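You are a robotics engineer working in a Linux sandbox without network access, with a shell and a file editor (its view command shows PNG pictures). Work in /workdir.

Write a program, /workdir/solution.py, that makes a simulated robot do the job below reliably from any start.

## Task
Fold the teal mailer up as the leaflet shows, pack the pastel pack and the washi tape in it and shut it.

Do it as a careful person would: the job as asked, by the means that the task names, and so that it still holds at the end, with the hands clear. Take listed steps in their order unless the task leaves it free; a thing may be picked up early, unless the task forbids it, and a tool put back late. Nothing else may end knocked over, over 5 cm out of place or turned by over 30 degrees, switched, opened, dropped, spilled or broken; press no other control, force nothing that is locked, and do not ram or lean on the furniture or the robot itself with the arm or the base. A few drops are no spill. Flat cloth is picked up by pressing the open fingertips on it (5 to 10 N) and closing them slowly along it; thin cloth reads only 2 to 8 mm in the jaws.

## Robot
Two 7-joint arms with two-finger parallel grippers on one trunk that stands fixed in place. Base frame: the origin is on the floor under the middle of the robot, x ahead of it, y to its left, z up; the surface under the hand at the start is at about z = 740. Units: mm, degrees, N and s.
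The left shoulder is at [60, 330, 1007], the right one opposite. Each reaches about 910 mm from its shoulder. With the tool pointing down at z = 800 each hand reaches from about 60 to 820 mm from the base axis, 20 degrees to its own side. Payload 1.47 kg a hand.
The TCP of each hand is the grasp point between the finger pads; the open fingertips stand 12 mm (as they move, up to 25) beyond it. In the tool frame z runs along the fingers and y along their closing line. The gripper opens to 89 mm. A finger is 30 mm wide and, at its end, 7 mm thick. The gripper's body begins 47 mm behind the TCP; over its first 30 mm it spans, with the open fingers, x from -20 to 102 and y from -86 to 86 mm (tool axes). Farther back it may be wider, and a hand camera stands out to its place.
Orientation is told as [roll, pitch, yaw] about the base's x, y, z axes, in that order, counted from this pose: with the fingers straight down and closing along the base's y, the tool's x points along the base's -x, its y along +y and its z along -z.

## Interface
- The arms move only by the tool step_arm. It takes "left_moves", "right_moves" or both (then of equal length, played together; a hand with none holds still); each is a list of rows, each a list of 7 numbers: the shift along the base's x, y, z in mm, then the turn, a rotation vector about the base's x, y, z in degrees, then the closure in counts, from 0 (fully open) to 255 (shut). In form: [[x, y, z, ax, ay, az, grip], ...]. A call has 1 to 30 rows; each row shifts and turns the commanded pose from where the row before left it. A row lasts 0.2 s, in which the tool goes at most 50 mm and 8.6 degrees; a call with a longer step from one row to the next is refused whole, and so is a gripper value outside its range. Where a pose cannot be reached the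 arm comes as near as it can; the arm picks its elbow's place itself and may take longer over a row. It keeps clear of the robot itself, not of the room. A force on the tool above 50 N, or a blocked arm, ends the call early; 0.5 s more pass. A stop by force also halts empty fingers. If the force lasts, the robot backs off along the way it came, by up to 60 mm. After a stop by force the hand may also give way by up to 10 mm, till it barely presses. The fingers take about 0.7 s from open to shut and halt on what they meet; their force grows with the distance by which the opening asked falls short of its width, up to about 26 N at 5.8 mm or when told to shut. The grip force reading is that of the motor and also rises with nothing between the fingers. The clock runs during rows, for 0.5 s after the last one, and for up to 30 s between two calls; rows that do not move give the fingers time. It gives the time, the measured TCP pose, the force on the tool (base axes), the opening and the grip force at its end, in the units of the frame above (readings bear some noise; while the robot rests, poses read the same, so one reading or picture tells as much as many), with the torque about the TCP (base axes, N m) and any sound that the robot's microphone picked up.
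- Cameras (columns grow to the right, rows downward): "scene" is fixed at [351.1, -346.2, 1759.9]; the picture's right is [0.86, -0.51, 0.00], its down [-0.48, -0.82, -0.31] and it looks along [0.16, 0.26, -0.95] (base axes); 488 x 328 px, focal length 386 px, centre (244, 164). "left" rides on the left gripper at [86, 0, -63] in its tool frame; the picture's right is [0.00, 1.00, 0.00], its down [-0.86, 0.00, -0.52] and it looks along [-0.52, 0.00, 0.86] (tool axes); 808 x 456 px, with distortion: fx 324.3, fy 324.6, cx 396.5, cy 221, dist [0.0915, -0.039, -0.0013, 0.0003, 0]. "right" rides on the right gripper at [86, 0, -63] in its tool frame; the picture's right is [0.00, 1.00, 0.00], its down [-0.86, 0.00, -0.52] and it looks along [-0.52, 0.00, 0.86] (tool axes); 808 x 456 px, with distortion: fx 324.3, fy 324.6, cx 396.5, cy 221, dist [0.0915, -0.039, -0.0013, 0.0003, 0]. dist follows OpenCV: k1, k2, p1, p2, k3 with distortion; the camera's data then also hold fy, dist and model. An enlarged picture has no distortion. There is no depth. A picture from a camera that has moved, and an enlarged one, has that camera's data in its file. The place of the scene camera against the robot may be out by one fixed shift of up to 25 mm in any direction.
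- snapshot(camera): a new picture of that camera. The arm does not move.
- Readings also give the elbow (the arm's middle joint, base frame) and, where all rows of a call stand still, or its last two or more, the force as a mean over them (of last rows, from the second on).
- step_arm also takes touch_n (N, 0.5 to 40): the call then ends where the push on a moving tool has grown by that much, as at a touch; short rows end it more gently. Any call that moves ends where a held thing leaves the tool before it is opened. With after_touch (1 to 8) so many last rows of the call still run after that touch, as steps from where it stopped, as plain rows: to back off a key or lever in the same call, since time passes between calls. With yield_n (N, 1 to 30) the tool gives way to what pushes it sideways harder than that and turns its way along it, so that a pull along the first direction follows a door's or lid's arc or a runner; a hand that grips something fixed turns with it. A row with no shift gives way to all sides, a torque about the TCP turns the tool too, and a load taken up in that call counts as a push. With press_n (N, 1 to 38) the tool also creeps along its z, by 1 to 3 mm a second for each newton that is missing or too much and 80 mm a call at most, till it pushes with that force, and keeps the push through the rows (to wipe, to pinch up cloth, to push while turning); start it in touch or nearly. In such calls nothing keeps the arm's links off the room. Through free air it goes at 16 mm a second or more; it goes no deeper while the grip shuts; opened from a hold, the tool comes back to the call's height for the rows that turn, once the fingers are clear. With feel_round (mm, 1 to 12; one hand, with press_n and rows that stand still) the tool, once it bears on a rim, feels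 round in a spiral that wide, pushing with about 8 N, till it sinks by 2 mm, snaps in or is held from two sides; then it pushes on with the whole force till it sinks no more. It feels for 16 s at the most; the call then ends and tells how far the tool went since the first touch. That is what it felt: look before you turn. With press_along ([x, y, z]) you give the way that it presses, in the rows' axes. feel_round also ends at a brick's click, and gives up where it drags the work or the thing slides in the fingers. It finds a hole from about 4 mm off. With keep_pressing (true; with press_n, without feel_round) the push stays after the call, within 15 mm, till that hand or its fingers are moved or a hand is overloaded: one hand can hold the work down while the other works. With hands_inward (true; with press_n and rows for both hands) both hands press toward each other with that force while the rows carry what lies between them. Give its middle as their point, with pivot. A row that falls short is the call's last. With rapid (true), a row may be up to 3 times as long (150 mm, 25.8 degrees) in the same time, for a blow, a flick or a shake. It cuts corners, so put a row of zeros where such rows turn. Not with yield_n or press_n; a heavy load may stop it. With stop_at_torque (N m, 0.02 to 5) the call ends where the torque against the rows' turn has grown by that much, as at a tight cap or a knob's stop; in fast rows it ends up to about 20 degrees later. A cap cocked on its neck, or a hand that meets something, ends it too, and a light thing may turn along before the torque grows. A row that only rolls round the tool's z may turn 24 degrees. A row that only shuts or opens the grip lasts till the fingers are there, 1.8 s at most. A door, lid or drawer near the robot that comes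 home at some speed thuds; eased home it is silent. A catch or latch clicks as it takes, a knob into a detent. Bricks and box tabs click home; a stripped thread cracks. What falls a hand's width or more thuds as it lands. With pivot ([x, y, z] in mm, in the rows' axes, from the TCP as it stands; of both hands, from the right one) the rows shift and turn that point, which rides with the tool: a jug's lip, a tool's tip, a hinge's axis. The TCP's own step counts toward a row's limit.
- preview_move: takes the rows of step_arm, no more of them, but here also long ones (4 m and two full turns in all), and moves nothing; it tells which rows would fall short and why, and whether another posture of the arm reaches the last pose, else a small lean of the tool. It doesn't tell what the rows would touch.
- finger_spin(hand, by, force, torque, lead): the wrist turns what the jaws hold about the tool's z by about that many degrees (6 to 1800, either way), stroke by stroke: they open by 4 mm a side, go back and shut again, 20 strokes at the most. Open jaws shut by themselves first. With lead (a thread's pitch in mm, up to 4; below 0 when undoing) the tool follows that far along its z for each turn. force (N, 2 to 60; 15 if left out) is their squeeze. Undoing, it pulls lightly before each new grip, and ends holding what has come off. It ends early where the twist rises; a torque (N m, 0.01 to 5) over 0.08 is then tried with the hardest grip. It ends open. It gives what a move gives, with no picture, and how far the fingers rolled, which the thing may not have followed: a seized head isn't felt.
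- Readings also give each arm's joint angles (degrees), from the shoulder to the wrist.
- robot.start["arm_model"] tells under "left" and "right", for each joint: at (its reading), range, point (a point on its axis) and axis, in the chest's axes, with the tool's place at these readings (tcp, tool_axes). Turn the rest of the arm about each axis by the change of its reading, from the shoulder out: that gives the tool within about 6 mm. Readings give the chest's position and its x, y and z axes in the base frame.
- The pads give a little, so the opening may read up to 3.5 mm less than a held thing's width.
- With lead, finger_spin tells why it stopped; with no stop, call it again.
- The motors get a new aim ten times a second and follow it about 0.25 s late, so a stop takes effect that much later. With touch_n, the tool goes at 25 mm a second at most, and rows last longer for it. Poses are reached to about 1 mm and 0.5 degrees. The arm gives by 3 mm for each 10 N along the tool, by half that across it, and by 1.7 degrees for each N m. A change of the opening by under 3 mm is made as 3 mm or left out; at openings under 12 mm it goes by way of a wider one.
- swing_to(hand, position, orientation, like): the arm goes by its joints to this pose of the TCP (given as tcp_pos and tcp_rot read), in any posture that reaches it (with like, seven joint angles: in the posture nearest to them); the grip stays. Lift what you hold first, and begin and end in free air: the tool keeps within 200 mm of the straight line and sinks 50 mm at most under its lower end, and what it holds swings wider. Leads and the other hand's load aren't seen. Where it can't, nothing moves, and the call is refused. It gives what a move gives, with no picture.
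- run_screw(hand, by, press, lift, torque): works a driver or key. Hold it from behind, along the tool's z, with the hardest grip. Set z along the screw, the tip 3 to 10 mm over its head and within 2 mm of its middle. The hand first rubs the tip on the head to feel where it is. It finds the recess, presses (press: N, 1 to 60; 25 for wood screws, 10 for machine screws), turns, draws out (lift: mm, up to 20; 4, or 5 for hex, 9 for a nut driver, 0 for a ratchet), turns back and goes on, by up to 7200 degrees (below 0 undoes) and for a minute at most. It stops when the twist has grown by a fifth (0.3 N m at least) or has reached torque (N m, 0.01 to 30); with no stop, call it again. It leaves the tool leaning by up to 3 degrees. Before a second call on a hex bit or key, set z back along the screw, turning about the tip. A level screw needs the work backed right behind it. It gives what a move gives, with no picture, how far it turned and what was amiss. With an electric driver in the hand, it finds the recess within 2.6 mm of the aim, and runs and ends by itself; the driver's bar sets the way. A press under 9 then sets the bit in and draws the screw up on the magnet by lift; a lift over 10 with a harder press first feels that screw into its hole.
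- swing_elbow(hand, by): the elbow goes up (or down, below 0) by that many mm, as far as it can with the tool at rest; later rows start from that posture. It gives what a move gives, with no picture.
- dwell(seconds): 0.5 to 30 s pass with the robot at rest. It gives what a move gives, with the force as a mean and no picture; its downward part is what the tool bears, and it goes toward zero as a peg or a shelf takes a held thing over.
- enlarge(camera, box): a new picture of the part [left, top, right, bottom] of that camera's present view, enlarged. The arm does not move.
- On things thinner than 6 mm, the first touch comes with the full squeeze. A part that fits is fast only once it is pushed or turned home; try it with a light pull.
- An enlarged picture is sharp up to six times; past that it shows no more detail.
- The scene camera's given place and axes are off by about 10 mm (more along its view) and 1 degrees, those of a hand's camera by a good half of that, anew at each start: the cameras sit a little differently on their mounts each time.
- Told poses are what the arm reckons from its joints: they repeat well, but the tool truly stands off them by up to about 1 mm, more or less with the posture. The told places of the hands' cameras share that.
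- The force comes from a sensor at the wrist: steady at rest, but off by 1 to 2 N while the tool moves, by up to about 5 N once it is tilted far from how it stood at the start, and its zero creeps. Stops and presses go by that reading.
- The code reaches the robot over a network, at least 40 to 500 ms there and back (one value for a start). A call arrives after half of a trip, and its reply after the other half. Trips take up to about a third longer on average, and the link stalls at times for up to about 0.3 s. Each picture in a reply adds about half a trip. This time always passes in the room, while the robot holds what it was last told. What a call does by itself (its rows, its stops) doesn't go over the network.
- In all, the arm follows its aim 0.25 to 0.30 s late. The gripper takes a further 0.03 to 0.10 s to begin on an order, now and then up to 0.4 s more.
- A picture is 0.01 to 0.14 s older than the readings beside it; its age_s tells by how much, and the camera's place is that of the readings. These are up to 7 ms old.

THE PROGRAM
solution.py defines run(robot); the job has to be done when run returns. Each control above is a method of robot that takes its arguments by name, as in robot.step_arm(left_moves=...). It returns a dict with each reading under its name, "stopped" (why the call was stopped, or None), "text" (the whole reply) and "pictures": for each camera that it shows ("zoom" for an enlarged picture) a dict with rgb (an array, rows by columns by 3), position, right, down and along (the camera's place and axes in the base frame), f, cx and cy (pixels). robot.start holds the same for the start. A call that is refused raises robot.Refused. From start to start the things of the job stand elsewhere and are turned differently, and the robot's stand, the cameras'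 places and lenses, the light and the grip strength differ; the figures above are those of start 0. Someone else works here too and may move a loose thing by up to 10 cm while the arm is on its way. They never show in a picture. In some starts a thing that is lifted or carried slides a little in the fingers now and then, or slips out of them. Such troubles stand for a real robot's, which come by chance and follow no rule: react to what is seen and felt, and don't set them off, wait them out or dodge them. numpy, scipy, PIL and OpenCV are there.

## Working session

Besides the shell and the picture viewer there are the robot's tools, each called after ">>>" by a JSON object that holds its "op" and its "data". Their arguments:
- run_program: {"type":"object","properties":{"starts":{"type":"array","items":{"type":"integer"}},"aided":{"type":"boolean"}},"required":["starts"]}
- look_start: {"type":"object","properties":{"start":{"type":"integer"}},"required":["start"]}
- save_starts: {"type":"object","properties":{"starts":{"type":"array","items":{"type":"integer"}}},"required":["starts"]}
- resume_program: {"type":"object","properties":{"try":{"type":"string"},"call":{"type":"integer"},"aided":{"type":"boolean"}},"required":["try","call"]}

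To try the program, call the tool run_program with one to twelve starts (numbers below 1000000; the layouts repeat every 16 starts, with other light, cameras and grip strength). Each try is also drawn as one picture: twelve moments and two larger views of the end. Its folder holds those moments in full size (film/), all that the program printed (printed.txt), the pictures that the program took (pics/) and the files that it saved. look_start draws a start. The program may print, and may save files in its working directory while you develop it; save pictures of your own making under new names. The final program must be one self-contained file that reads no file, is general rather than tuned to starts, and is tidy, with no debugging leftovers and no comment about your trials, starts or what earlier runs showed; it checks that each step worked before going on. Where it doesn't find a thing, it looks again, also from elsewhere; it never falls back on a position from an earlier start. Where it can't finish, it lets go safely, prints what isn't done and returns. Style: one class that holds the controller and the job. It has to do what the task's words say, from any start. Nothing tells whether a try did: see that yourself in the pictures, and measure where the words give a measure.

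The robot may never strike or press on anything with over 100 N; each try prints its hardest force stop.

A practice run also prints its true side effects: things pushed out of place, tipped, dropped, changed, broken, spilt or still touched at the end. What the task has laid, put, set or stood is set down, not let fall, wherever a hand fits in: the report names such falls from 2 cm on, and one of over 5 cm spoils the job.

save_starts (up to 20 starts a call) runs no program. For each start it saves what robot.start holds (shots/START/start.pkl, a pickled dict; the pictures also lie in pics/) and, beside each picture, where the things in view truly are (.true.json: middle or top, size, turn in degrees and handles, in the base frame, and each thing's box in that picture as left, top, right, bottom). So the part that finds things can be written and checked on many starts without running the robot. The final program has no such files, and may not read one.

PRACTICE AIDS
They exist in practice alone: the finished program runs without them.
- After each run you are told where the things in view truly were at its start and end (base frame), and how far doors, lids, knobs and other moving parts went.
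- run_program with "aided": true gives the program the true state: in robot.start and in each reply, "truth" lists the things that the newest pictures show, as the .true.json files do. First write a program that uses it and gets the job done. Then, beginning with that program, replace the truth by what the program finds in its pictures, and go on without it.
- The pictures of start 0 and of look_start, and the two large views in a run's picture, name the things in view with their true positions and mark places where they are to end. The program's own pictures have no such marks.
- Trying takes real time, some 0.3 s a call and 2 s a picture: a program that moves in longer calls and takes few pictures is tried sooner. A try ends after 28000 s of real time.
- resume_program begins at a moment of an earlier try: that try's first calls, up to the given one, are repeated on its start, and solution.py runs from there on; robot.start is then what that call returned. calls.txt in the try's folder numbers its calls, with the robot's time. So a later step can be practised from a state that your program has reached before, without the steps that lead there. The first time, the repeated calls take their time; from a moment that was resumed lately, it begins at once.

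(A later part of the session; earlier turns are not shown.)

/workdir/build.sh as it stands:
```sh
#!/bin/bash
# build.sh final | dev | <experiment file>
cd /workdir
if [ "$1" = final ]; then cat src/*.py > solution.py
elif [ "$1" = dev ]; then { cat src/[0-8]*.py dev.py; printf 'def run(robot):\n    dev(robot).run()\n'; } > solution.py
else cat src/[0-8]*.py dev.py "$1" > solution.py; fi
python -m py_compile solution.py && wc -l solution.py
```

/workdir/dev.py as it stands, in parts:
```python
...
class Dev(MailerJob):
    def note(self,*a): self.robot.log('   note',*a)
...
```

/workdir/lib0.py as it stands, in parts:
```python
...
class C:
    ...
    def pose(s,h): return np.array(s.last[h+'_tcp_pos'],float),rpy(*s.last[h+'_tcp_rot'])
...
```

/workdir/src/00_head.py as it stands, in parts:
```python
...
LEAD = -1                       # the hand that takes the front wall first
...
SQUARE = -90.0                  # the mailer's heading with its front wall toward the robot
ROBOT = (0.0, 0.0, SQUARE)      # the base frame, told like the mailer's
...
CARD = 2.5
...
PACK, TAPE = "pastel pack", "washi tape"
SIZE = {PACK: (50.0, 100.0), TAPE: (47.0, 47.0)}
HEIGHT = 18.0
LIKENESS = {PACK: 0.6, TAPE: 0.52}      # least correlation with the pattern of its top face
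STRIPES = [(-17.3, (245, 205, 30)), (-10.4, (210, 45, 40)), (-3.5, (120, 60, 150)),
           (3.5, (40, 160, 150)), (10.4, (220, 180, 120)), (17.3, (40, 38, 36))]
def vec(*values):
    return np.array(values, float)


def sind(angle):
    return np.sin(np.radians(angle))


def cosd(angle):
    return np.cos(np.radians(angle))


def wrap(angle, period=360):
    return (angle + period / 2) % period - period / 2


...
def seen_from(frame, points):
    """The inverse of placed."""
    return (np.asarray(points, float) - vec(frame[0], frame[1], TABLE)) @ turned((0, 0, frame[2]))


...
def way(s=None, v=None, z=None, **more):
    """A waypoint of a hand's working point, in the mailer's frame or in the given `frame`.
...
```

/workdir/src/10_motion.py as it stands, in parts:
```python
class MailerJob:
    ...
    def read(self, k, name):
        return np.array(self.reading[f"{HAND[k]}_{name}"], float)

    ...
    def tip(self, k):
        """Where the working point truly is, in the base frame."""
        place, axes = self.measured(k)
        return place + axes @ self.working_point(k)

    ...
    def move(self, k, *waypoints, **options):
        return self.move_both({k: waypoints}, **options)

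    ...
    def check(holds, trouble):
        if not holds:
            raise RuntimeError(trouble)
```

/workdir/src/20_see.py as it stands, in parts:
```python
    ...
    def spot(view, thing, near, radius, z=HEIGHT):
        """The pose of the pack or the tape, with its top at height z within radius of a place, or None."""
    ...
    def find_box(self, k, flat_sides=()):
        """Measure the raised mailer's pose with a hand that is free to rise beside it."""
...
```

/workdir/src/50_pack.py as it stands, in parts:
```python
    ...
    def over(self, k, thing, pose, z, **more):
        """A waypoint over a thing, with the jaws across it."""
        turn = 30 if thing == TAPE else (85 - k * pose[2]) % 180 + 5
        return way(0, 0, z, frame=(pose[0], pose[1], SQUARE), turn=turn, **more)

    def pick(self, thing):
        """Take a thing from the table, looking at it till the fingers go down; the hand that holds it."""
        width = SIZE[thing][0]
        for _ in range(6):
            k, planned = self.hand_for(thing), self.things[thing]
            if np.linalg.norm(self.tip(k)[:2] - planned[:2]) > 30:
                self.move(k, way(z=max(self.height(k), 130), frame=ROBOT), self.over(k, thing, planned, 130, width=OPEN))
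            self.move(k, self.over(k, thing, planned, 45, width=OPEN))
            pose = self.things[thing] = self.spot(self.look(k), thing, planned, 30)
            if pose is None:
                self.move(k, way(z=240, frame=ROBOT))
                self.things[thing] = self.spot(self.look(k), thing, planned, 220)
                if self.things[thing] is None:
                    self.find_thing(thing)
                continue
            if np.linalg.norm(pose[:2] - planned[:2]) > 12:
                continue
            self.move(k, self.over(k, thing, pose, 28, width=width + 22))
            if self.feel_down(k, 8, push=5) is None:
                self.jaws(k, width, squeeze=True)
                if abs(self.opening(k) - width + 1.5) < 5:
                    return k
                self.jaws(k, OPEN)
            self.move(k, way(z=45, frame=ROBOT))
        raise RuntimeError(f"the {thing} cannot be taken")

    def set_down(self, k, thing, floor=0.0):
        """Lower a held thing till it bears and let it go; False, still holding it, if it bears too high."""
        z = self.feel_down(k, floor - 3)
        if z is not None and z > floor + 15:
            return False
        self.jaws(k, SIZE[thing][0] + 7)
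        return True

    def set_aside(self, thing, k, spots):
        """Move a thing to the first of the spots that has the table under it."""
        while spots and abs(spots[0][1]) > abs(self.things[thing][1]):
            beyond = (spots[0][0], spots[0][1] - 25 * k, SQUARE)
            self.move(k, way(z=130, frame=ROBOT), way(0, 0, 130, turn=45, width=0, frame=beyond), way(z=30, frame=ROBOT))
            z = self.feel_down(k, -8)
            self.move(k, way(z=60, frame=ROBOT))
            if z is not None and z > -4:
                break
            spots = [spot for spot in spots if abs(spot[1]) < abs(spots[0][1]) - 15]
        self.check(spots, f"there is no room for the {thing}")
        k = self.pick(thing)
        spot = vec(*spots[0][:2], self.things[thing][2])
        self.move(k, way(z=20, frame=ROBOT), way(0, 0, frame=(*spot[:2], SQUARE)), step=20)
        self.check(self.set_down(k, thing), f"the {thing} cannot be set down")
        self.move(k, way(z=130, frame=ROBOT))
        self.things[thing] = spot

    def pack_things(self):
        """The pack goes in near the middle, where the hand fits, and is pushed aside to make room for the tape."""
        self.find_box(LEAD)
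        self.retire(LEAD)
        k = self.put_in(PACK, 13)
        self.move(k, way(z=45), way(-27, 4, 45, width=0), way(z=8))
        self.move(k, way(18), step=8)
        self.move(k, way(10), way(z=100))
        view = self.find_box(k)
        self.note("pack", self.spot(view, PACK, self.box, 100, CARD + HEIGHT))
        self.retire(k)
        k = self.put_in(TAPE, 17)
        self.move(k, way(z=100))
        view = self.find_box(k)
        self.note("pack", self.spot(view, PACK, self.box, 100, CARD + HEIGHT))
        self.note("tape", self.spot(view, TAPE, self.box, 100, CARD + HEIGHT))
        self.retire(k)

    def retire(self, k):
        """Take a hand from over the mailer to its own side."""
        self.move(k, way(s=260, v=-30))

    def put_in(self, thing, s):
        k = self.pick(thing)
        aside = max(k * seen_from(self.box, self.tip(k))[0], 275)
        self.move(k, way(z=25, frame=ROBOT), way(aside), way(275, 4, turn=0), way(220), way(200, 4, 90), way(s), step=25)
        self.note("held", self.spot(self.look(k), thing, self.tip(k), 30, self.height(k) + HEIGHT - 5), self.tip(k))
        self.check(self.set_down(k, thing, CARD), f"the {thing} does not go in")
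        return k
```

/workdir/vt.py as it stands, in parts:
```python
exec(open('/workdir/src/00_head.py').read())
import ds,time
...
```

>>> {"op": "resume_program", "data": {"try": "048_start22", "call": 147, "aided": true}}

```text
start 22: the program ran to its end; ended at 323 s after 13 calls; force stops 0; side effects: swap box flap is still touched; swap pastels is still touched; picture: runs/049_start22/film.png
truly, at the start (base frame, mm): teal mailer middle [578.0, 28.0, 741.0], turned -54.0 degrees; pastel pack middle [531.0, 381.0, 749.0], turned 167.0 degrees; teal mailer inside top [582.0, 30.0, 743.0], turned -54.0 degrees; washi tape middle [543.0, -285.0, 749.0], turned -82.0 degrees; teal mailer right front ear middle [577.0, -125.0, 741.0], turned to -0.0 degrees (shut 90.0, open 0.0); teal mailer front wall middle [504.0, -27.0, 741.0], turned to 0.0 degrees (shut 90.0, open 0.0); teal mailer left inner wall middle [460.0, 189.0, 741.0], turned to 0.0 degrees (shut 90.0, open 0.0); teal mailer left wall top middle [481.0, 161.0, 741.0], turned to 0.0 degrees (shut 90.0, open 0.0); teal mailer left outer wall middle [501.0, 133.0, 741.0], turned to 0.0 degrees (shut 90.0, open 0.0); teal mailer left front ear middle [432.0, 72.0, 741.0], turned to -0.0 degrees (shut 90.0, open 0.0); teal mailer left back ear middle [580.0, 181.0, 741.0], turned to 0.0 degrees (shut 90.0, open 0.0); teal mailer right outer wall middle [656.0, -77.0, 741.0], turned to 0.0 degrees (shut 90.0, open 0.0); teal mailer right wall top middle [676.0, -105.0, 741.0], turned to 0.0 degrees (shut 90.0, open 0.0); teal mailer right inner wall middle [697.0, -132.0, 741.0], turned to 0.0 degrees (shut 90.0, open 0.0); teal mailer left lid wing middle [662.0, 227.0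, 741.0], turned to 0.0 degrees (shut 90.0, open 0.0); teal mailer back wall middle [654.0, 83.0, 741.0], turned to -0.0 degrees (shut 90.0, open 0.0)
truly, at the end (base frame, mm): teal mailer middle [496.0, -52.0, 741.0], turned -95.0 degrees; pastel pack middle [498.0, -37.0, 837.0], turned 87.0 degrees; teal mailer inside top [500.0, -52.0, 743.0], turned -95.0 degrees; washi tape middle [549.0, -339.0, 749.0], turned -81.0 degrees; teal mailer lid middle [557.0, -57.0, 864.0], turned to -0.4 degrees (shut 90.0, open 0.0); teal mailer left wall top middle [504.0, 43.0, 805.0], turned to 88.0 degrees (shut 90.0, open 0.0); teal mailer back wall middle [557.0, -57.0, 773.0], turned to 90.5 degrees (shut 90.0, open 0.0); teal mailer front wall middle [435.0, -47.0, 773.0], turned to 90.0 degrees (shut 90.0, open 0.0); teal mailer left inner wall middle [504.0, 39.0, 774.0], turned to 91.3 degrees (shut 90.0, open 0.0); teal mailer left lid wing middle [566.0, 53.0, 865.0], turned to 0.2 degrees (shut 90.0, open 0.0); teal mailer tuck flap middle [557.0, -57.0, 952.0], turned to -0.0 degrees (shut 90.0, open 0.0); teal mailer left outer wall middle [504.0, 46.0, 773.0], turned to 89.6 degrees (shut 90.0, open 0.0); teal mailer right wall top middle [488.0, -147.0, 805.0], turned to 85.6 degrees (shut 90.0, open 0.0); teal mailer left front ear middle [470.0, 46.0, 772.0], turned to 89.5 degrees (shut 90.0, open 0.0); teal mailer right inner wall middle [489.0, -143.0, 774.0], turned to 93.7 degrees (shut 90.0, open 0.0); teal mailer right lid wing middle [548.0, -167.0, 865.0], turned to -0.2 degrees (shut 90.0, open 0.0)
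truly, parts that move: teal mailer right front ear turns from 90 (shut) to 0 (open) degrees: -0 at the start, -0 to 89.5 on the way, 89.5 at the end; teal mailer front wall turns from 90 (shut) to 0 (open) degrees: 0 at the start, 0 to 90 on the way, 90 at the end; teal mailer left inner wall turns from 90 (shut) to 0 (open) degrees: 0 at the start, 0 to 91.3 on the way, 91.3 at the end; teal mailer left wall top turns from 90 (shut) to 0 (open) degrees: 0 at the start, 0 to 88 on the way, 88 at the end; teal mailer left outer wall turns from 90 (shut) to 0 (open) degrees: 0 at the start, 0 to 89.6 on the way, 89.6 at the end; teal mailer left front ear turns from 90 (shut) to 0 (open) degrees: -0 at the start, -0 to 89.5 on the way, 89.5 at the end; teal mailer left back ear turns from 90 (shut) to 0 (open) degrees: 0 at the start, 0 to 89.5 on the way, 89.5 at the end; teal mailer right outer wall turns from 90 (shut) to 0 (open) degrees: 0 at the start, 0 to 89.6 on the way, 89.6 at the end
```

```bash
cd /workdir && cut -c1-230 $(ls -d runs/* | tail -1)/log.txt; ls $(ls -d runs/* | tail -1)/pics | tail
```

```text
148 t312  L 276,4,25 F0.1,-0.1,-0.7 w50.0 q23,-10,34,-174 | d-2,-2,0 bw=90 fw=90 lbe=90 liw=91 low=90 lwt=88 rbe=90 rfe=90 riw=94 row=90 rwt=86 pack@-275,1,32/-180/0 tape@287,68,9/12/0
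149 t314  L 220,4,25 F-0.0,-0.3,-0.7 w50.0 q27,-8,35,-167 | d-2,-2,0 pack@-219,1,32/-180/0
150 t315  L 200,3,90 F-0.3,-0.3,-1.1 w50.0 q28,-7,46,-163 | d-2,-2,0 pack@-199,0,96/-180/0
151 t316  L 170,4,90 F-0.2,-0.2,-0.8 w50.0 q30,-5,46,-159 | d-2,-2,0 pack@-169,-0,96/-180/0
153 t318  L 139,3,89 F-0.3,-0.1,-0.7 w50.0 q35,-7,47,-157 | d-2,-2,0 lfe=90 pack@-139,-0,96/-180/0
154 t319  L 110,3,90 F-0.1,-0.2,-0.3 w50.0 q37,-6,48,-153 | d-2,-2,0 pack@-109,0,96/-180/0
156 t320  L 80,4,90 F-0.0,-0.2,-0.5 w50.0 q38,-5,49,-150 | d3,-1,-1 pack@-79,-0,97/-180/0
157 t321  L 49,4,90 F-0.5,-0.2,-0.5 w50.0 q40,-3,50,-148 | d3,-1,-2 pack@-48,1,97/-180/0
158 t322  L 13,3,90 F-0.2,0.0,-0.5 w50.0 q41,-2,52,-144 | d3,-1,-2 pack@-12,-0,96/-180/0
188_left.json
188_left.png
191_left.json
191_left.png
196_left.json
196_left.png
197_right.json
197_right.png
```

```bash
cd /workdir && python - <<'EOF'
p='src/50_pack.py'; s=open(p).read()
s=s.replace('''        """A waypoint over a thing, with the jaws across it."""
        turn = 30 if thing == TAPE else (85 - k * pose[2]) % 180 + 5
        return way(0, 0, z, frame=(pose[0], pose[1], SQUARE), turn=turn, **more)
''','''        """A waypoint over a thing's grip, with the jaws across it."""
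        turn = 30 if thing == TAPE else (85 - k * pose[2]) % 180 + 5
        return way(0, -GRIP_SHIFT[thing], z, frame=(pose[0], pose[1], SQUARE - k * turn), turn=0, **more)
''')
open(p,'w').write(s)
EOF
grep -n "twist" src/10_motion.py
```

```text
60:        twist, axes = wrap(frame[2] - SQUARE), turned((0, 0, frame[2]))[:2, :2]
63:        f = {**dict(s=k * u, v=v, z=z, turn=k * (twist - goal[3]), out=k * lean_u, ahead=lean_v), **waypoint}
64:        return np.r_[placed(frame, (k * f["s"], f["v"], f["z"])), twist - k * f["turn"],
```

```bash
cd /workdir && python - <<'EOF'
p='src/50_pack.py'; s=open(p).read()
s=s.replace('''        return way(0, -GRIP_SHIFT[thing], z, frame=(pose[0], pose[1], SQUARE - k * turn), turn=0, **more)
''','''        shift = -GRIP_SHIFT[thing]
        return way(shift * sind(turn), shift * cosd(turn), z, frame=(pose[0], pose[1], SQUARE), turn=turn, **more)
''')
s=s.replace("np.linalg.norm(self.tip(k)[:2] - planned[:2]) > 30","np.linalg.norm(self.tip(k)[:2] - planned[:2]) > 45")
s=s.replace('''        self.move(k, way(z=20, frame=ROBOT), way(0, 0, frame=(*spot[:2], SQUARE)), step=20)
''','''        self.move(k, way(z=20, frame=ROBOT), self.over(k, thing, spot, 20), step=20)
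''')
a=s.index("    def pack_things")
s=s[:a]+'''    def pack_things(self):
        """The pack goes in near the middle, where the hand fits, and is pushed aside to make room for the tape."""
        self.find_box(LEAD)
        self.retire(LEAD)
        k = self.put_in(PACK, 13, 4)
        u, v, _ = self.packed(PACK, self.find_box(k))
        self.move(k, way(k * u - 42, -10, 100, turn=0, width=0), way(z=8))
        self.move(k, way(14), step=8)
        self.move(k, way(6), way(z=100))
        self.packed(PACK, self.find_box(k))
        self.retire(k)
        k = self.put_in(TAPE, 17, -10)
        view = self.find_box(k)
        self.packed(PACK, view)
        self.packed(TAPE, view)
        self.retire(k)

    def packed(self, thing, view):
        """Where a thing lies on the floor of the box, in the mailer's frame, or None."""
        pose = self.spot(view, thing, self.box, 100, CARD + HEIGHT)
        where = None if pose is None else vec(*seen_from(self.box, (*pose[:2], 0))[:2], wrap(pose[2] - self.box[2], 180))
        self.note(thing, where)
        return where

    def retire(self, k):
        """Take a hand from over the mailer to its own side."""
        self.move(k, way(s=260, v=-30))

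    def put_in(self, thing, s, v):
        k = self.pick(thing)
        v -= GRIP_SHIFT[thing]
        aside = max(k * seen_from(self.box, self.tip(k))[0], 275)
        self.move(k, way(z=25, frame=ROBOT), way(aside), way(275, v, turn=0), way(220), way(200, v, 90), way(s), step=25)
        self.check(self.set_down(k, thing, CARD), f"the {thing} does not go in")
        self.move(k, way(z=100))
        return k

'''
open(p,'w').write(s)
p='src/00_head.py'; s=open(p).read()
s=s.replace('''HEIGHT = 18.0
''','''HEIGHT = 18.0
GRIP_SHIFT = {PACK: 14.0, TAPE: 0.0}    # the pack is taken off its middle, so that the wrist stays clear of the lid
''')
open(p,'w').write(s)
EOF
./build.sh dev
```

```text
1046 solution.py
```

>>> {"op": "run_program", "data": {"starts": [22,34,36,37,40,45], "aided": true}}

```text
start 22: the program ran to its end; ended at 484 s after 215 calls; force stops 0; side effects: none; picture: runs/050_start22/film.png
truly, at the start (base frame, mm): teal mailer middle [578.0, 28.0, 741.0], turned -54.0 degrees; pastel pack middle [531.0, 381.0, 749.0], turned 167.0 degrees; teal mailer inside top [582.0, 30.0, 743.0], turned -54.0 degrees; washi tape middle [543.0, -285.0, 749.0], turned -82.0 degrees; teal mailer right front ear middle [577.0, -125.0, 741.0], turned to -0.0 degrees (shut 90.0, open 0.0); teal mailer front wall middle [504.0, -27.0, 741.0], turned to 0.0 degrees (shut 90.0, open 0.0); teal mailer left inner wall middle [460.0, 189.0, 741.0], turned to 0.0 degrees (shut 90.0, open 0.0); teal mailer left wall top middle [481.0, 161.0, 741.0], turned to 0.0 degrees (shut 90.0, open 0.0); teal mailer left outer wall middle [501.0, 133.0, 741.0], turned to 0.0 degrees (shut 90.0, open 0.0); teal mailer left front ear middle [432.0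, 72.0, 741.0], turned to -0.0 degrees (shut 90.0, open 0.0); teal mailer left back ear middle [580.0, 181.0, 741.0], turned to 0.0 degrees (shut 90.0, open 0.0); teal mailer right outer wall middle [656.0, -77.0, 741.0], turned to 0.0 degrees (shut 90.0, open 0.0); teal mailer right wall top middle [676.0, -105.0, 741.0], turned to 0.0 degrees (shut 90.0, open 0.0); teal mailer right inner wall middle [697.0, -132.0, 741.0], turned to 0.0 degrees (shut 90.0, open 0.0); teal mailer left lid wing middle [662.0, 227.0, 741.0], turned to 0.0 degrees (shut 90.0, open 0.0); teal mailer back wall middle [654.0, 83.0, 741.0], turned to -0.0 degrees (shut 90.0, open 0.0)
truly, at the end (base frame, mm): teal mailer middle [482.0, -45.0, 741.0], turned -90.0 degrees; pastel pack middle [487.0, 6.0, 752.0], turned 82.0 degrees; teal mailer inside top [486.0, -45.0, 743.0], turned -90.0 degrees; washi tape middle [472.0, -64.0, 752.0], turned -52.0 degrees; teal mailer left wall top middle [482.0, 50.0, 805.0], turned to 84.4 degrees (shut 90.0, open 0.0); teal mailer left lid wing middle [482.0, 42.0, 779.0], turned to 89.0 degrees (shut 90.0, open 0.0); teal mailer left outer wall middle [482.0, 53.0, 773.0], turned to 89.6 degrees (shut 90.0, open 0.0); teal mailer left inner wall middle [482.0, 46.0, 774.0], turned to 94.9 degrees (shut 90.0, open 0.0); teal mailer right wall top middle [482.0, -140.0, 805.0], turned to 85.3 degrees (shut 90.0, open 0.0); teal mailer front wall middle [420.0, -45.0, 773.0], turned to 89.3 degrees (shut 90.0, open 0.0); teal mailer tuck flap middle [423.0, -45.0, 773.0], turned to 89.0 degrees (shut 90.0, open 0.0); teal mailer lid middle [482.0, -45.0, 803.0], turned to 90.6 degrees (shut 90.0, open 0.0); teal mailer right outer wall middle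 [482.0, -144.0, 773.0], turned to 89.6 degrees (shut 90.0, open 0.0); teal mailer right lid wing middle [482.0, -131.0, 779.0], turned to 92.5 degrees (shut 90.0, open 0.0); teal mailer right inner wall middle [482.0, -137.0, 774.0], turned to 94.0 degrees (shut 90.0, open 0.0); teal mailer back wall middle [543.0, -45.0, 773.0], turned to 91.1 degrees (shut 90.0, open 0.0)
truly, parts that move: teal mailer right front ear turns from 90 (shut) to 0 (open) degrees: -0 at the start, -0 to 154.7 on the way, 89.5 at the end; teal mailer front wall turns from 90 (shut) to 0 (open) degrees: 0 at the start, -32.7 to 121.9 on the way, 89.3 at the end; teal mailer left inner wall turns from 90 (shut) to 0 (open) degrees: 0 at the start, 0 to 109.5 on the way, 94.9 at the end; teal mailer left wall top turns from 90 (shut) to 0 (open) degrees: 0 at the start, 0 to 88.5 on the way, 84.4 at the end; teal mailer left outer wall turns from 90 (shut) to 0 (open) degrees: 0 at the start, -1.7 to 90.5 on the way, 89.6 at the end; teal mailer left front ear turns from 90 (shut) to 0 (open) degrees: -0 at the start, -0 to 154.9 on the way, 89.5 at the end; teal mailer left back ear turns from 90 (shut) to 0 (open) degrees: 0 at the start, 0 to 150.8 on the way, 89.6 at the end; teal mailer right outer wall turns from 90 (shut) to 0 (open) degrees: 0 at the start, -1.7 to 90.4 on the way, 89.6 at the end
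The mailer is folded, packed and shut.

start 34: the program ran to its end; ended at 470 s after 228 calls; force stops 0; side effects: none; picture: runs/050_start34/film.png
truly, at the start (base frame, mm): teal mailer middle [463.0, 90.0, 742.0], turned -70.0 degrees; pastel pack middle [485.0, 320.0, 749.0], turned -125.0 degrees; teal mailer inside top [467.0, 91.0, 743.0], turned -70.0 degrees; washi tape middle [495.0, -315.0, 749.0], turned -71.0 degrees; teal mailer left wall top middle [405.0, 244.0, 742.0], turned to 0.0 degrees (shut 90.0, open 0.0); teal mailer left outer wall middle [418.0, 212.0, 742.0], turned to -0.0 degrees (shut 90.0, open 0.0); teal mailer left inner wall middle [393.0, 277.0, 742.0], turned to 0.0 degrees (shut 90.0, open 0.0); teal mailer left back ear middle [506.0, 237.0, 742.0], turned to 0.0 degrees (shut 90.0, open 0.0); teal mailer left front ear middle [334.0, 173.0, 742.0], turned to -0.0 degrees (shut 90.0, open 0.0); teal mailer left lid wing middle [598.0, 258.0, 742.0], turned to 0.0 degrees (shut 90.0, open 0.0); teal mailer back wall middle [550.0, 123.0, 742.0], turned to -0.0 degrees (shut 90.0, open 0.0); teal mailer right front ear middle [420.0, -57.0, 742.0], turned to -0.0 degrees (shut 90.0, open 0.0); teal mailer right inner wall middle [533.0, -97.0, 742.0], turned to 0.0 degrees (shut 90.0, open 0.0); teal mailer right wall top middle [521.0, -64.0, 742.0], turned to 0.0 degrees (shut 90.0, open 0.0); teal mailer right outer wall middle [508.0, -32.0, 742.0], turned to -0.0 degrees (shut 90.0, open 0.0); teal mailer front wall middle [376.0, 58.0, 742.0], turned to -0.0 degrees (shut 90.0, open 0.0)
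truly, at the end (base frame, mm): teal mailer middle [482.0, -45.0, 741.0], turned -90.0 degrees; pastel pack middle [484.0, 6.0, 752.0], turned 86.0 degrees; teal mailer inside top [486.0, -45.0, 743.0], turned -90.0 degrees; washi tape middle [475.0, -63.0, 752.0], turned -43.0 degrees; teal mailer left wall top middle [482.0, 50.0, 805.0], turned to 87.0 degrees (shut 90.0, open 0.0); teal mailer left lid wing middle [480.0, 42.0, 784.0], turned to 88.9 degrees (shut 90.0, open 0.0); teal mailer left outer wall middle [482.0, 53.0, 773.0], turned to 89.6 degrees (shut 90.0, open 0.0); teal mailer left inner wall middle [482.0, 46.0, 774.0], turned to 92.4 degrees (shut 90.0, open 0.0); teal mailer tuck flap middle [423.0, -45.0, 783.0], turned to 93.4 degrees (shut 90.0, open 0.0); teal mailer right wall top middle [482.0, -140.0, 805.0], turned to 86.9 degrees (shut 90.0, open 0.0); teal mailer front wall middle [420.0, -45.0, 773.0], turned to 89.3 degrees (shut 90.0, open 0.0); teal mailer lid middle [482.0, -45.0, 808.0], turned to 86.0 degrees (shut 90.0, open 0.0); teal mailer right lid wing middle [481.0, -132.0, 784.0], turned to 90.1 degrees (shut 90.0, open 0.0); teal mailer right outer wall middle [482.0, -144.0, 773.0], turned to 89.6 degrees (shut 90.0, open 0.0); teal mailer right inner wall middle [482.0, -136.0, 774.0], turned to 92.4 degrees (shut 90.0, open 0.0); teal mailer back wall middle [543.0, -45.0, 773.0], turned to 91.0 degrees (shut 90.0, open 0.0)
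truly, parts that move: teal mailer left wall top turns from 90 (shut) to 0 (open) degrees: 0 at the start, 0 to 99.4 on the way, 87 at the end; teal mailer left outer wall turns from 90 (shut) to 0 (open) degrees: -0 at the start, -2.1 to 90.5 on the way, 89.6 at the end; teal mailer left inner wall turns from 90 (shut) to 0 (open) degrees: 0 at the start, 0 to 107.4 on the way, 92.4 at the end; teal mailer left back ear turns from 90 (shut) to 0 (open) degrees: 0 at the start, 0 to 151.4 on the way, 89.6 at the end; teal mailer left front ear turns from 90 (shut) to 0 (open) degrees: -0 at the start, -0 to 155.4 on the way, 89.5 at the end; teal mailer left lid wing turns from 90 (shut) to 0 (open) degrees: 0 at the start, -0.6 to 152.4 on the way, 88.9 at the end; teal mailer back wall turns from 90 (shut) to 0 (open) degrees: -0 at the start, -0 to 132.2 on the way, 91 at the end; teal mailer right front ear turns from 90 (shut) to 0 (open) degrees: -0 at the start, -0 to 155.5 on the way, 89.5 at the end
The mailer is folded, packed and shut.

start 36: the program ran to its end; ended at 513 s after 213 calls; force stops 0; side effects: none; picture: runs/050_start36/film.png
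truly, at the start (base frame, mm): teal mailer middle [570.0, 53.0, 741.0], turned -106.0 degrees; pastel pack middle [655.0, 358.0, 749.0], turned 105.0 degrees; teal mailer inside top [574.0, 52.0, 743.0], turned -106.0 degrees; washi tape middle [606.0, -286.0, 749.0], turned -56.0 degrees; teal mailer left inner wall middle [626.0, 244.0, 741.0], turned to 0.0 degrees (shut 90.0, open 0.0); teal mailer right inner wall middle [514.0, -138.0, 741.0], turned to 0.0 degrees (shut 90.0, open 0.0); teal mailer right wall top middle [524.0, -105.0, 741.0], turned to 0.0 degrees (shut 90.0, open 0.0); teal mailer right front ear middle [448.0, -39.0, 741.0], turned to -0.0 degrees (shut 90.0, open 0.0); teal mailer left wall top middle [616.0, 211.0, 741.0], turned to 0.0 degrees (shut 90.0, open 0.0); teal mailer right outer wall middle [534.0, -72.0, 741.0], turned to 0.0 degrees (shut 90.0, open 0.0); teal mailer left outer wall middle [607.0, 178.0, 741.0], turned to 0.0 degrees (shut 90.0, open 0.0); teal mailer left front ear middle [517.0, 196.0, 741.0], turned to -0.0 degrees (shut 90.0, open 0.0); teal mailer left back ear middle [693.0, 145.0, 741.0], turned to 0.0 degrees (shut 90.0, open 0.0); teal mailer right back ear middle [624.0, -90.0, 741.0], turned to 0.0 degrees (shut 90.0, open 0.0); teal mailer front wall middle [481.0, 79.0, 741.0], turned to 0.0 degrees (shut 90.0, open 0.0); teal mailer left lid wing middle [779.0, 107.0, 741.0], turned to 0.0 degrees (shut 90.0, open 0.0)
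truly, at the end (base frame, mm): teal mailer middle [483.0, -45.0, 741.0], turned -91.0 degrees; pastel pack middle [487.0, 4.0, 752.0], turned 84.0 degrees; teal mailer inside top [487.0, -45.0, 743.0], turned -91.0 degrees; washi tape middle [472.0, -65.0, 752.0], turned -26.0 degrees; teal mailer left wall top middle [484.0, 50.0, 805.0], turned to 88.1 degrees (shut 90.0, open 0.0); teal mailer left lid wing middle [484.0, 42.0, 779.0], turned to 89.0 degrees (shut 90.0, open 0.0); teal mailer left outer wall middle [484.0, 53.0, 773.0], turned to 89.6 degrees (shut 90.0, open 0.0); teal mailer left inner wall middle [484.0, 46.0, 774.0], turned to 91.3 degrees (shut 90.0, open 0.0); teal mailer right wall top middle [481.0, -140.0, 805.0], turned to 85.6 degrees (shut 90.0, open 0.0); teal mailer front wall middle [421.0, -44.0, 773.0], turned to 89.3 degrees (shut 90.0, open 0.0); teal mailer tuck flap middle [424.0, -44.0, 773.0], turned to 88.9 degrees (shut 90.0, open 0.0); teal mailer lid middle [483.0, -45.0, 803.0], turned to 90.8 degrees (shut 90.0, open 0.0); teal mailer right outer wall middle [481.0, -144.0, 773.0], turned to 89.6 degrees (shut 90.0, open 0.0); teal mailer right lid wing middle [482.0, -131.0, 779.0], turned to 92.0 degrees (shut 90.0, open 0.0); teal mailer right inner wall middle [481.0, -137.0, 774.0], turned to 93.7 degrees (shut 90.0, open 0.0); teal mailer back wall middle [544.0, -46.0, 773.0], turned to 91.1 degrees (shut 90.0, open 0.0)
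truly, parts that move: teal mailer left inner wall turns from 90 (shut) to 0 (open) degrees: 0 at the start, 0 to 109.1 on the way, 91.3 at the end; teal mailer right inner wall turns from 90 (shut) to 0 (open) degrees: 0 at the start, 0 to 106 on the way, 93.7 at the end; teal mailer right wall top turns from 90 (shut) to 0 (open) degrees: 0 at the start, 0 to 99.4 on the way, 85.6 at the end; teal mailer right front ear turns from 90 (shut) to 0 (open) degrees: -0 at the start, -0 to 155.6 on the way, 89.5 at the end; teal mailer left wall top turns from 90 (shut) to 0 (open) degrees: 0 at the start, 0 to 99.5 on the way, 88.1 at the end; teal mailer right outer wall turns from 90 (shut) to 0 (open) degrees: 0 at the start, -0.9 to 90.4 on the way, 89.6 at the end; teal mailer left outer wall turns from 90 (shut) to 0 (open) degrees: 0 at the start, -2.9 to 90.5 on the way, 89.6 at the end; teal mailer left front ear turns from 90 (shut) to 0 (open) degrees: -0 at the start, -0 to 154.1 on the way, 89.5 at the end
The mailer is folded, packed and shut.

start 37: the program ran to its end; ended at 302 s after 150 calls; force stops 0; side effects: none; picture: runs/050_start37/film.png
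truly, at the start (base frame, mm): teal mailer middle [448.0, 30.0, 741.0], turned -101.0 degrees; pastel pack middle [507.0, 359.0, 749.0], turned -175.0 degrees; teal mailer inside top [452.0, 30.0, 743.0], turned -101.0 degrees; washi tape middle [466.0, -290.0, 749.0], turned -58.0 degrees; teal mailer right wall top middle [417.0, -131.0, 741.0], turned to 0.0 degrees (shut 90.0, open 0.0); teal mailer right outer wall middle [424.0, -97.0, 741.0], turned to 0.0 degrees (shut 90.0, open 0.0); teal mailer right inner wall middle [411.0, -165.0, 741.0], turned to 0.0 degrees (shut 90.0, open 0.0); teal mailer right back ear middle [515.0, -107.0, 741.0], turned to 0.0 degrees (shut 90.0, open 0.0); teal mailer right front ear middle [335.0, -72.0, 741.0], turned to -0.0 degrees (shut 90.0, open 0.0); teal mailer right lid wing middle [609.0, -113.0, 741.0], turned to 0.0 degrees (shut 90.0, open 0.0); teal mailer back wall middle [540.0, 13.0, 741.0], turned to -0.0 degrees (shut 90.0, open 0.0); teal mailer left inner wall middle [486.0, 226.0, 741.0], turned to 0.0 degrees (shut 90.0, open 0.0); teal mailer left wall top middle [480.0, 192.0, 741.0], turned to 0.0 degrees (shut 90.0, open 0.0); teal mailer left outer wall middle [473.0, 158.0, 741.0], turned to 0.0 degrees (shut 90.0, open 0.0); teal mailer front wall middle [357.0, 48.0, 741.0], turned to 0.0 degrees (shut 90.0, open 0.0); teal mailer left front ear middle [381.0, 168.0, 741.0], turned to -0.0 degrees (shut 90.0, open 0.0)
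truly, at the end (base frame, mm): teal mailer middle [486.0, -47.0, 741.0], turned -90.0 degrees; pastel pack middle [491.0, 180.0, 749.0], turned 91.0 degrees; teal mailer inside top [490.0, -47.0, 743.0], turned -90.0 degrees; washi tape middle [469.0, -340.0, 749.0], turned -58.0 degrees; teal mailer left wall top middle [486.0, 48.0, 805.0], turned to 87.0 degrees (shut 90.0, open 0.0); teal mailer left lid wing middle [549.0, 64.0, 865.0], turned to 0.2 degrees (shut 90.0, open 0.0); teal mailer left outer wall middle [486.0, 52.0, 773.0], turned to 89.6 degrees (shut 90.0, open 0.0); teal mailer left inner wall middle [486.0, 45.0, 774.0], turned to 92.3 degrees (shut 90.0, open 0.0); teal mailer left back ear middle [521.0, 48.0, 772.0], turned to 89.5 degrees (shut 90.0, open 0.0); teal mailer right lid wing middle [549.0, -157.0, 865.0], turned to 0.2 degrees (shut 90.0, open 0.0); teal mailer right wall top middle [486.0, -142.0, 805.0], turned to 90.1 degrees (shut 90.0, open 0.0); teal mailer right outer wall middle [486.0, -145.0, 773.0], turned to 89.6 degrees (shut 90.0, open 0.0); teal mailer right inner wall middle [486.0, -138.0, 773.0], turned to 89.2 degrees (shut 90.0, open 0.0); teal mailer lid middle [549.0, -47.0, 864.0], turned to -0.4 degrees (shut 90.0, open 0.0); teal mailer front wall middle [425.0, -47.0, 773.0], turned to 89.8 degrees (shut 90.0, open 0.0); teal mailer back wall middle [548.0, -47.0, 773.0], turned to 89.7 degrees (shut 90.0, open 0.0)
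truly, parts that move: teal mailer right wall top turns from 90 (shut) to 0 (open) degrees: 0 at the start, 0 to 99.6 on the way, 90.1 at the end; teal mailer right outer wall turns from 90 (shut) to 0 (open) degrees: 0 at the start, -1 to 90.4 on the way, 89.6 at the end; teal mailer right inner wall turns from 90 (shut) to 0 (open) degrees: 0 at the start, 0 to 107 on the way, 89.2 at the end; teal mailer right back ear turns from 90 (shut) to 0 (open) degrees: 0 at the start, 0 to 149.4 on the way, 89.5 at the end; teal mailer right front ear turns from 90 (shut) to 0 (open) degrees: -0 at the start, -0 to 155.9 on the way, 89.5 at the end; teal mailer right lid wing turns from 90 (shut) to 0 (open) degrees: 0 at the start, 0 to 0.3 on the way, 0.2 at the end; teal mailer back wall turns from 90 (shut) to 0 (open) degrees: -0 at the start, -0 to 125.2 on the way, 89.7 at the end; teal mailer left inner wall turns from 90 (shut) to 0 (open) degrees: 0 at the start, 0 to 110.1 on the way, 92.3 at the end
Stopped, as stopped in row 20 (left hand): the held thing left the tool; the commanded pose is now the measured one. Not done: pack the things, fold the lid's flaps, shut the lid.

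start 40: the program ran to its end; ended at 81 s after 36 calls; force stops 1, the hardest at 63 N; side effects: none; picture: runs/050_start40/film.png
truly, at the start (base frame, mm): teal mailer middle [581.0, -122.0, 741.0], turned 50.0 degrees; pastel pack middle [481.0, 243.0, 749.0], turned 53.0 degrees; teal mailer inside top [578.0, -120.0, 743.0], turned 50.0 degrees; washi tape middle [487.0, -418.0, 749.0], turned -66.0 degrees; teal mailer left inner wall middle [455.0, -276.0, 741.0], turned to 0.0 degrees (shut 90.0, open 0.0); teal mailer left wall top middle [476.0, -250.0, 741.0], turned to 0.0 degrees (shut 90.0, open 0.0); teal mailer left back ear middle [433.0, -158.0, 741.0], turned to 0.0 degrees (shut 90.0, open 0.0); teal mailer left outer wall middle [499.0, -223.0, 741.0], turned to 0.0 degrees (shut 90.0, open 0.0); teal mailer tuck flap middle [372.0, 51.0, 741.0], turned to -0.0 degrees (shut 90.0, open 0.0); teal mailer lid middle [439.0, -5.0, 741.0], turned to 0.0 degrees (shut 90.0, open 0.0); teal mailer left lid wing middle [368.0, -89.0, 741.0], turned to 0.0 degrees (shut 90.0, open 0.0); teal mailer right lid wing middle [509.0, 81.0, 741.0], turned to 0.0 degrees (shut 90.0, open 0.0); teal mailer left front ear middle [574.0, -275.0, 741.0], turned to -0.0 degrees (shut 90.0, open 0.0); teal mailer back wall middle [510.0, -63.0, 741.0], turned to -0.0 degrees (shut 90.0, open 0.0); teal mailer right back ear middle [589.0, 30.0, 741.0], turned to 0.0 degrees (shut 90.0, open 0.0); teal mailer front wall middle [653.0, -182.0, 741.0], turned to 0.0 degrees (shut 90.0, open 0.0)
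truly, at the end (base frame, mm): teal mailer middle [489.0, -42.0, 742.0], turned 0.0 degrees; pastel pack middle [665.0, 258.0, 749.0], turned 52.0 degrees; teal mailer inside top [489.0, -38.0, 743.0], turned 0.0 degrees; washi tape middle [487.0, -418.0, 749.0], turned -66.0 degrees; teal mailer back wall middle [488.0, 51.0, 741.0], turned to -0.0 degrees (shut 90.0, open 0.0); teal mailer front wall middle [490.0, -135.0, 742.0], turned to 0.0 degrees (shut 90.0, open 0.0); teal mailer lid middle [488.0, 142.0, 742.0], turned to 0.0 degrees (shut 90.0, open 0.0); teal mailer right front ear middle [612.0, -133.0, 742.0], turned to 0.0 degrees (shut 90.0, open 0.0); teal mailer left back ear middle [366.0, 48.0, 742.0], turned to 0.0 degrees (shut 90.0, open 0.0); teal mailer right back ear middle [611.0, 50.0, 742.0], turned to 0.1 degrees (shut 90.0, open 0.0); teal mailer left front ear middle [367.0, -135.0, 742.0], turned to 0.2 degrees (shut 90.0, open 0.0); teal mailer left lid wing middle [377.0, 142.0, 742.0], turned to 0.0 degrees (shut 90.0, open 0.0); teal mailer right lid wing middle [598.0, 144.0, 742.0], turned to 0.0 degrees (shut 90.0, open 0.0); teal mailer right outer wall middle [619.0, -42.0, 741.0], turned to -0.0 degrees (shut 90.0, open 0.0); teal mailer left outer wall middle [359.0, -43.0, 741.0], turned to -0.0 degrees (shut 90.0, open 0.0); teal mailer tuck flap middle [487.0, 230.0, 742.0], turned to 0.0 degrees (shut 90.0, open 0.0)
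truly, parts that move: teal mailer left inner wall turns from 90 (shut) to 0 (open) degrees: 0 at the start, 0 to 0 on the way, 0 at the end; teal mailer left wall top turns from 90 (shut) to 0 (open) degrees: 0 at the start, 0 to 0.1 on the way, 0.1 at the end; teal mailer left back ear turns from 90 (shut) to 0 (open) degrees: 0 at the start, 0 to 0 on the way, 0 at the end; teal mailer left outer wall turns from 90 (shut) to 0 (open) degrees: 0 at the start, 0 to 0 on the way, -0 at the end; teal mailer tuck flap turns from 90 (shut) to 0 (open) degrees: -0 at the start, -0 to -0 on the way, 0 at the end; teal mailer lid turns from 90 (shut) to 0 (open) degrees: 0 at the start, 0 to 0 on the way, 0 at the end; teal mailer left lid wing turns from 90 (shut) to 0 (open) degrees: 0 at the start, 0 to 0 on the way, 0 at the end; teal mailer right lid wing turns from 90 (shut) to 0 (open) degrees: 0 at the start, 0 to 0 on the way, 0 at the end
Stopped, as stopped in row 8 (left hand): the force on the tool passed its limit at 63 N (the readings are from after the stop) (hand on the other arm); the commanded pose is now the measured one. Not done: lay the mailer out, fold the box, pack the things, fold the lid's flaps, shut the lid.

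start 45: the program ran to its end; ended at 79 s after 40 calls; force stops 1, the hardest at 58 N; side effects: none; picture: runs/050_start45/film.png
truly, at the start (base frame, mm): teal mailer middle [629.0, 188.0, 741.0], turned 157.0 degrees; pastel pack middle [502.0, 441.0, 749.0], turned 43.0 degrees; teal mailer inside top [628.0, 184.0, 743.0], turned 157.0 degrees; washi tape middle [518.0, -233.0, 749.0], turned -112.0 degrees; teal mailer tuck flap middle [523.0, -63.0, 741.0], turned to -0.0 degrees (shut 90.0, open 0.0); teal mailer lid middle [557.0, 18.0, 741.0], turned to 0.0 degrees (shut 90.0, open 0.0); teal mailer left lid wing middle [658.0, -26.0, 741.0], turned to 0.0 degrees (shut 90.0, open 0.0); teal mailer right lid wing middle [455.0, 60.0, 741.0], turned to 0.0 degrees (shut 90.0, open 0.0); teal mailer back wall middle [593.0, 102.0, 741.0], turned to -0.0 degrees (shut 90.0, open 0.0); teal mailer right front ear middle [552.0, 320.0, 741.0], turned to -0.0 degrees (shut 90.0, open 0.0); teal mailer right inner wall middle [446.0, 266.0, 741.0], turned to 0.0 degrees (shut 90.0, open 0.0); teal mailer left back ear middle [706.0, 55.0, 741.0], turned to 0.0 degrees (shut 90.0, open 0.0); teal mailer right wall top middle [477.0, 252.0, 741.0], turned to 0.0 degrees (shut 90.0, open 0.0); teal mailer right back ear middle [481.0, 151.0, 741.0], turned to 0.0 degrees (shut 90.0, open 0.0); teal mailer right outer wall middle [510.0, 239.0, 741.0], turned to 0.0 degrees (shut 90.0, open 0.0); teal mailer front wall middle [665.0, 273.0, 741.0], turned to 0.0 degrees (shut 90.0, open 0.0)
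truly, at the end (base frame, mm): teal mailer middle [541.0, -45.0, 742.0], turned 179.0 degrees; pastel pack middle [502.0, 441.0, 749.0], turned 43.0 degrees; teal mailer inside top [541.0, -49.0, 743.0], turned 179.0 degrees; washi tape middle [428.0, -389.0, 749.0], turned -111.0 degrees; teal mailer back wall middle [539.0, -138.0, 742.0], turned to 0.0 degrees (shut 90.0, open 0.0); teal mailer front wall middle [543.0, 48.0, 742.0], turned to 0.0 degrees (shut 90.0, open 0.0); teal mailer lid middle [537.0, -229.0, 742.0], turned to -0.0 degrees (shut 90.0, open 0.0); teal mailer right front ear middle [421.0, 49.0, 742.0], turned to 0.3 degrees (shut 90.0, open 0.0); teal mailer left back ear middle [662.0, -139.0, 742.0], turned to -0.0 degrees (shut 90.0, open 0.0); teal mailer right back ear middle [417.0, -134.0, 742.0], turned to 0.0 degrees (shut 90.0, open 0.0); teal mailer left lid wing middle [648.0, -233.0, 742.0], turned to 0.0 degrees (shut 90.0, open 0.0); teal mailer right outer wall middle [411.0, -42.0, 741.0], turned to -0.0 degrees (shut 90.0, open 0.0); teal mailer right lid wing middle [427.0, -228.0, 742.0], turned to 0.0 degrees (shut 90.0, open 0.0); teal mailer left front ear middle [665.0, 44.0, 742.0], turned to 0.0 degrees (shut 90.0, open 0.0); teal mailer left outer wall middle [671.0, -48.0, 742.0], turned to 0.0 degrees (shut 90.0, open 0.0); teal mailer right wall top middle [376.0, -41.0, 742.0], turned to 0.1 degrees (shut 90.0, open 0.0)
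truly, parts that move: teal mailer tuck flap turns from 90 (shut) to 0 (open) degrees: -0 at the start, -0 to -0 on the way, -0 at the end; teal mailer lid turns from 90 (shut) to 0 (open) degrees: 0 at the start, 0 to 0 on the way, -0 at the end; teal mailer left lid wing turns from 90 (shut) to 0 (open) degrees: 0 at the start, 0 to 0 on the way, 0 at the end; teal mailer right lid wing turns from 90 (shut) to 0 (open) degrees: 0 at the start, 0 to 0 on the way, 0 at the end; teal mailer back wall turns from 90 (shut) to 0 (open) degrees: -0 at the start, -0 to -0 on the way, 0 at the end; teal mailer right front ear turns from 90 (shut) to 0 (open) degrees: -0 at the start, -0 to 0.3 on the way, 0.3 at the end; teal mailer right inner wall turns from 90 (shut) to 0 (open) degrees: 0 at the start, 0 to 0 on the way, 0 at the end; teal mailer left back ear turns from 90 (shut) to 0 (open) degrees: 0 at the start, 0 to 0 on the way, -0 at the end
Stopped, as stopped in row 7 (left hand): the force on the tool passed its limit at 58 N (the readings are from after the stop) (hand on the other arm); the commanded pose is now the measured one. Not done: lay the mailer out, fold the box, pack the things, fold the lid's flaps, shut the lid.
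```

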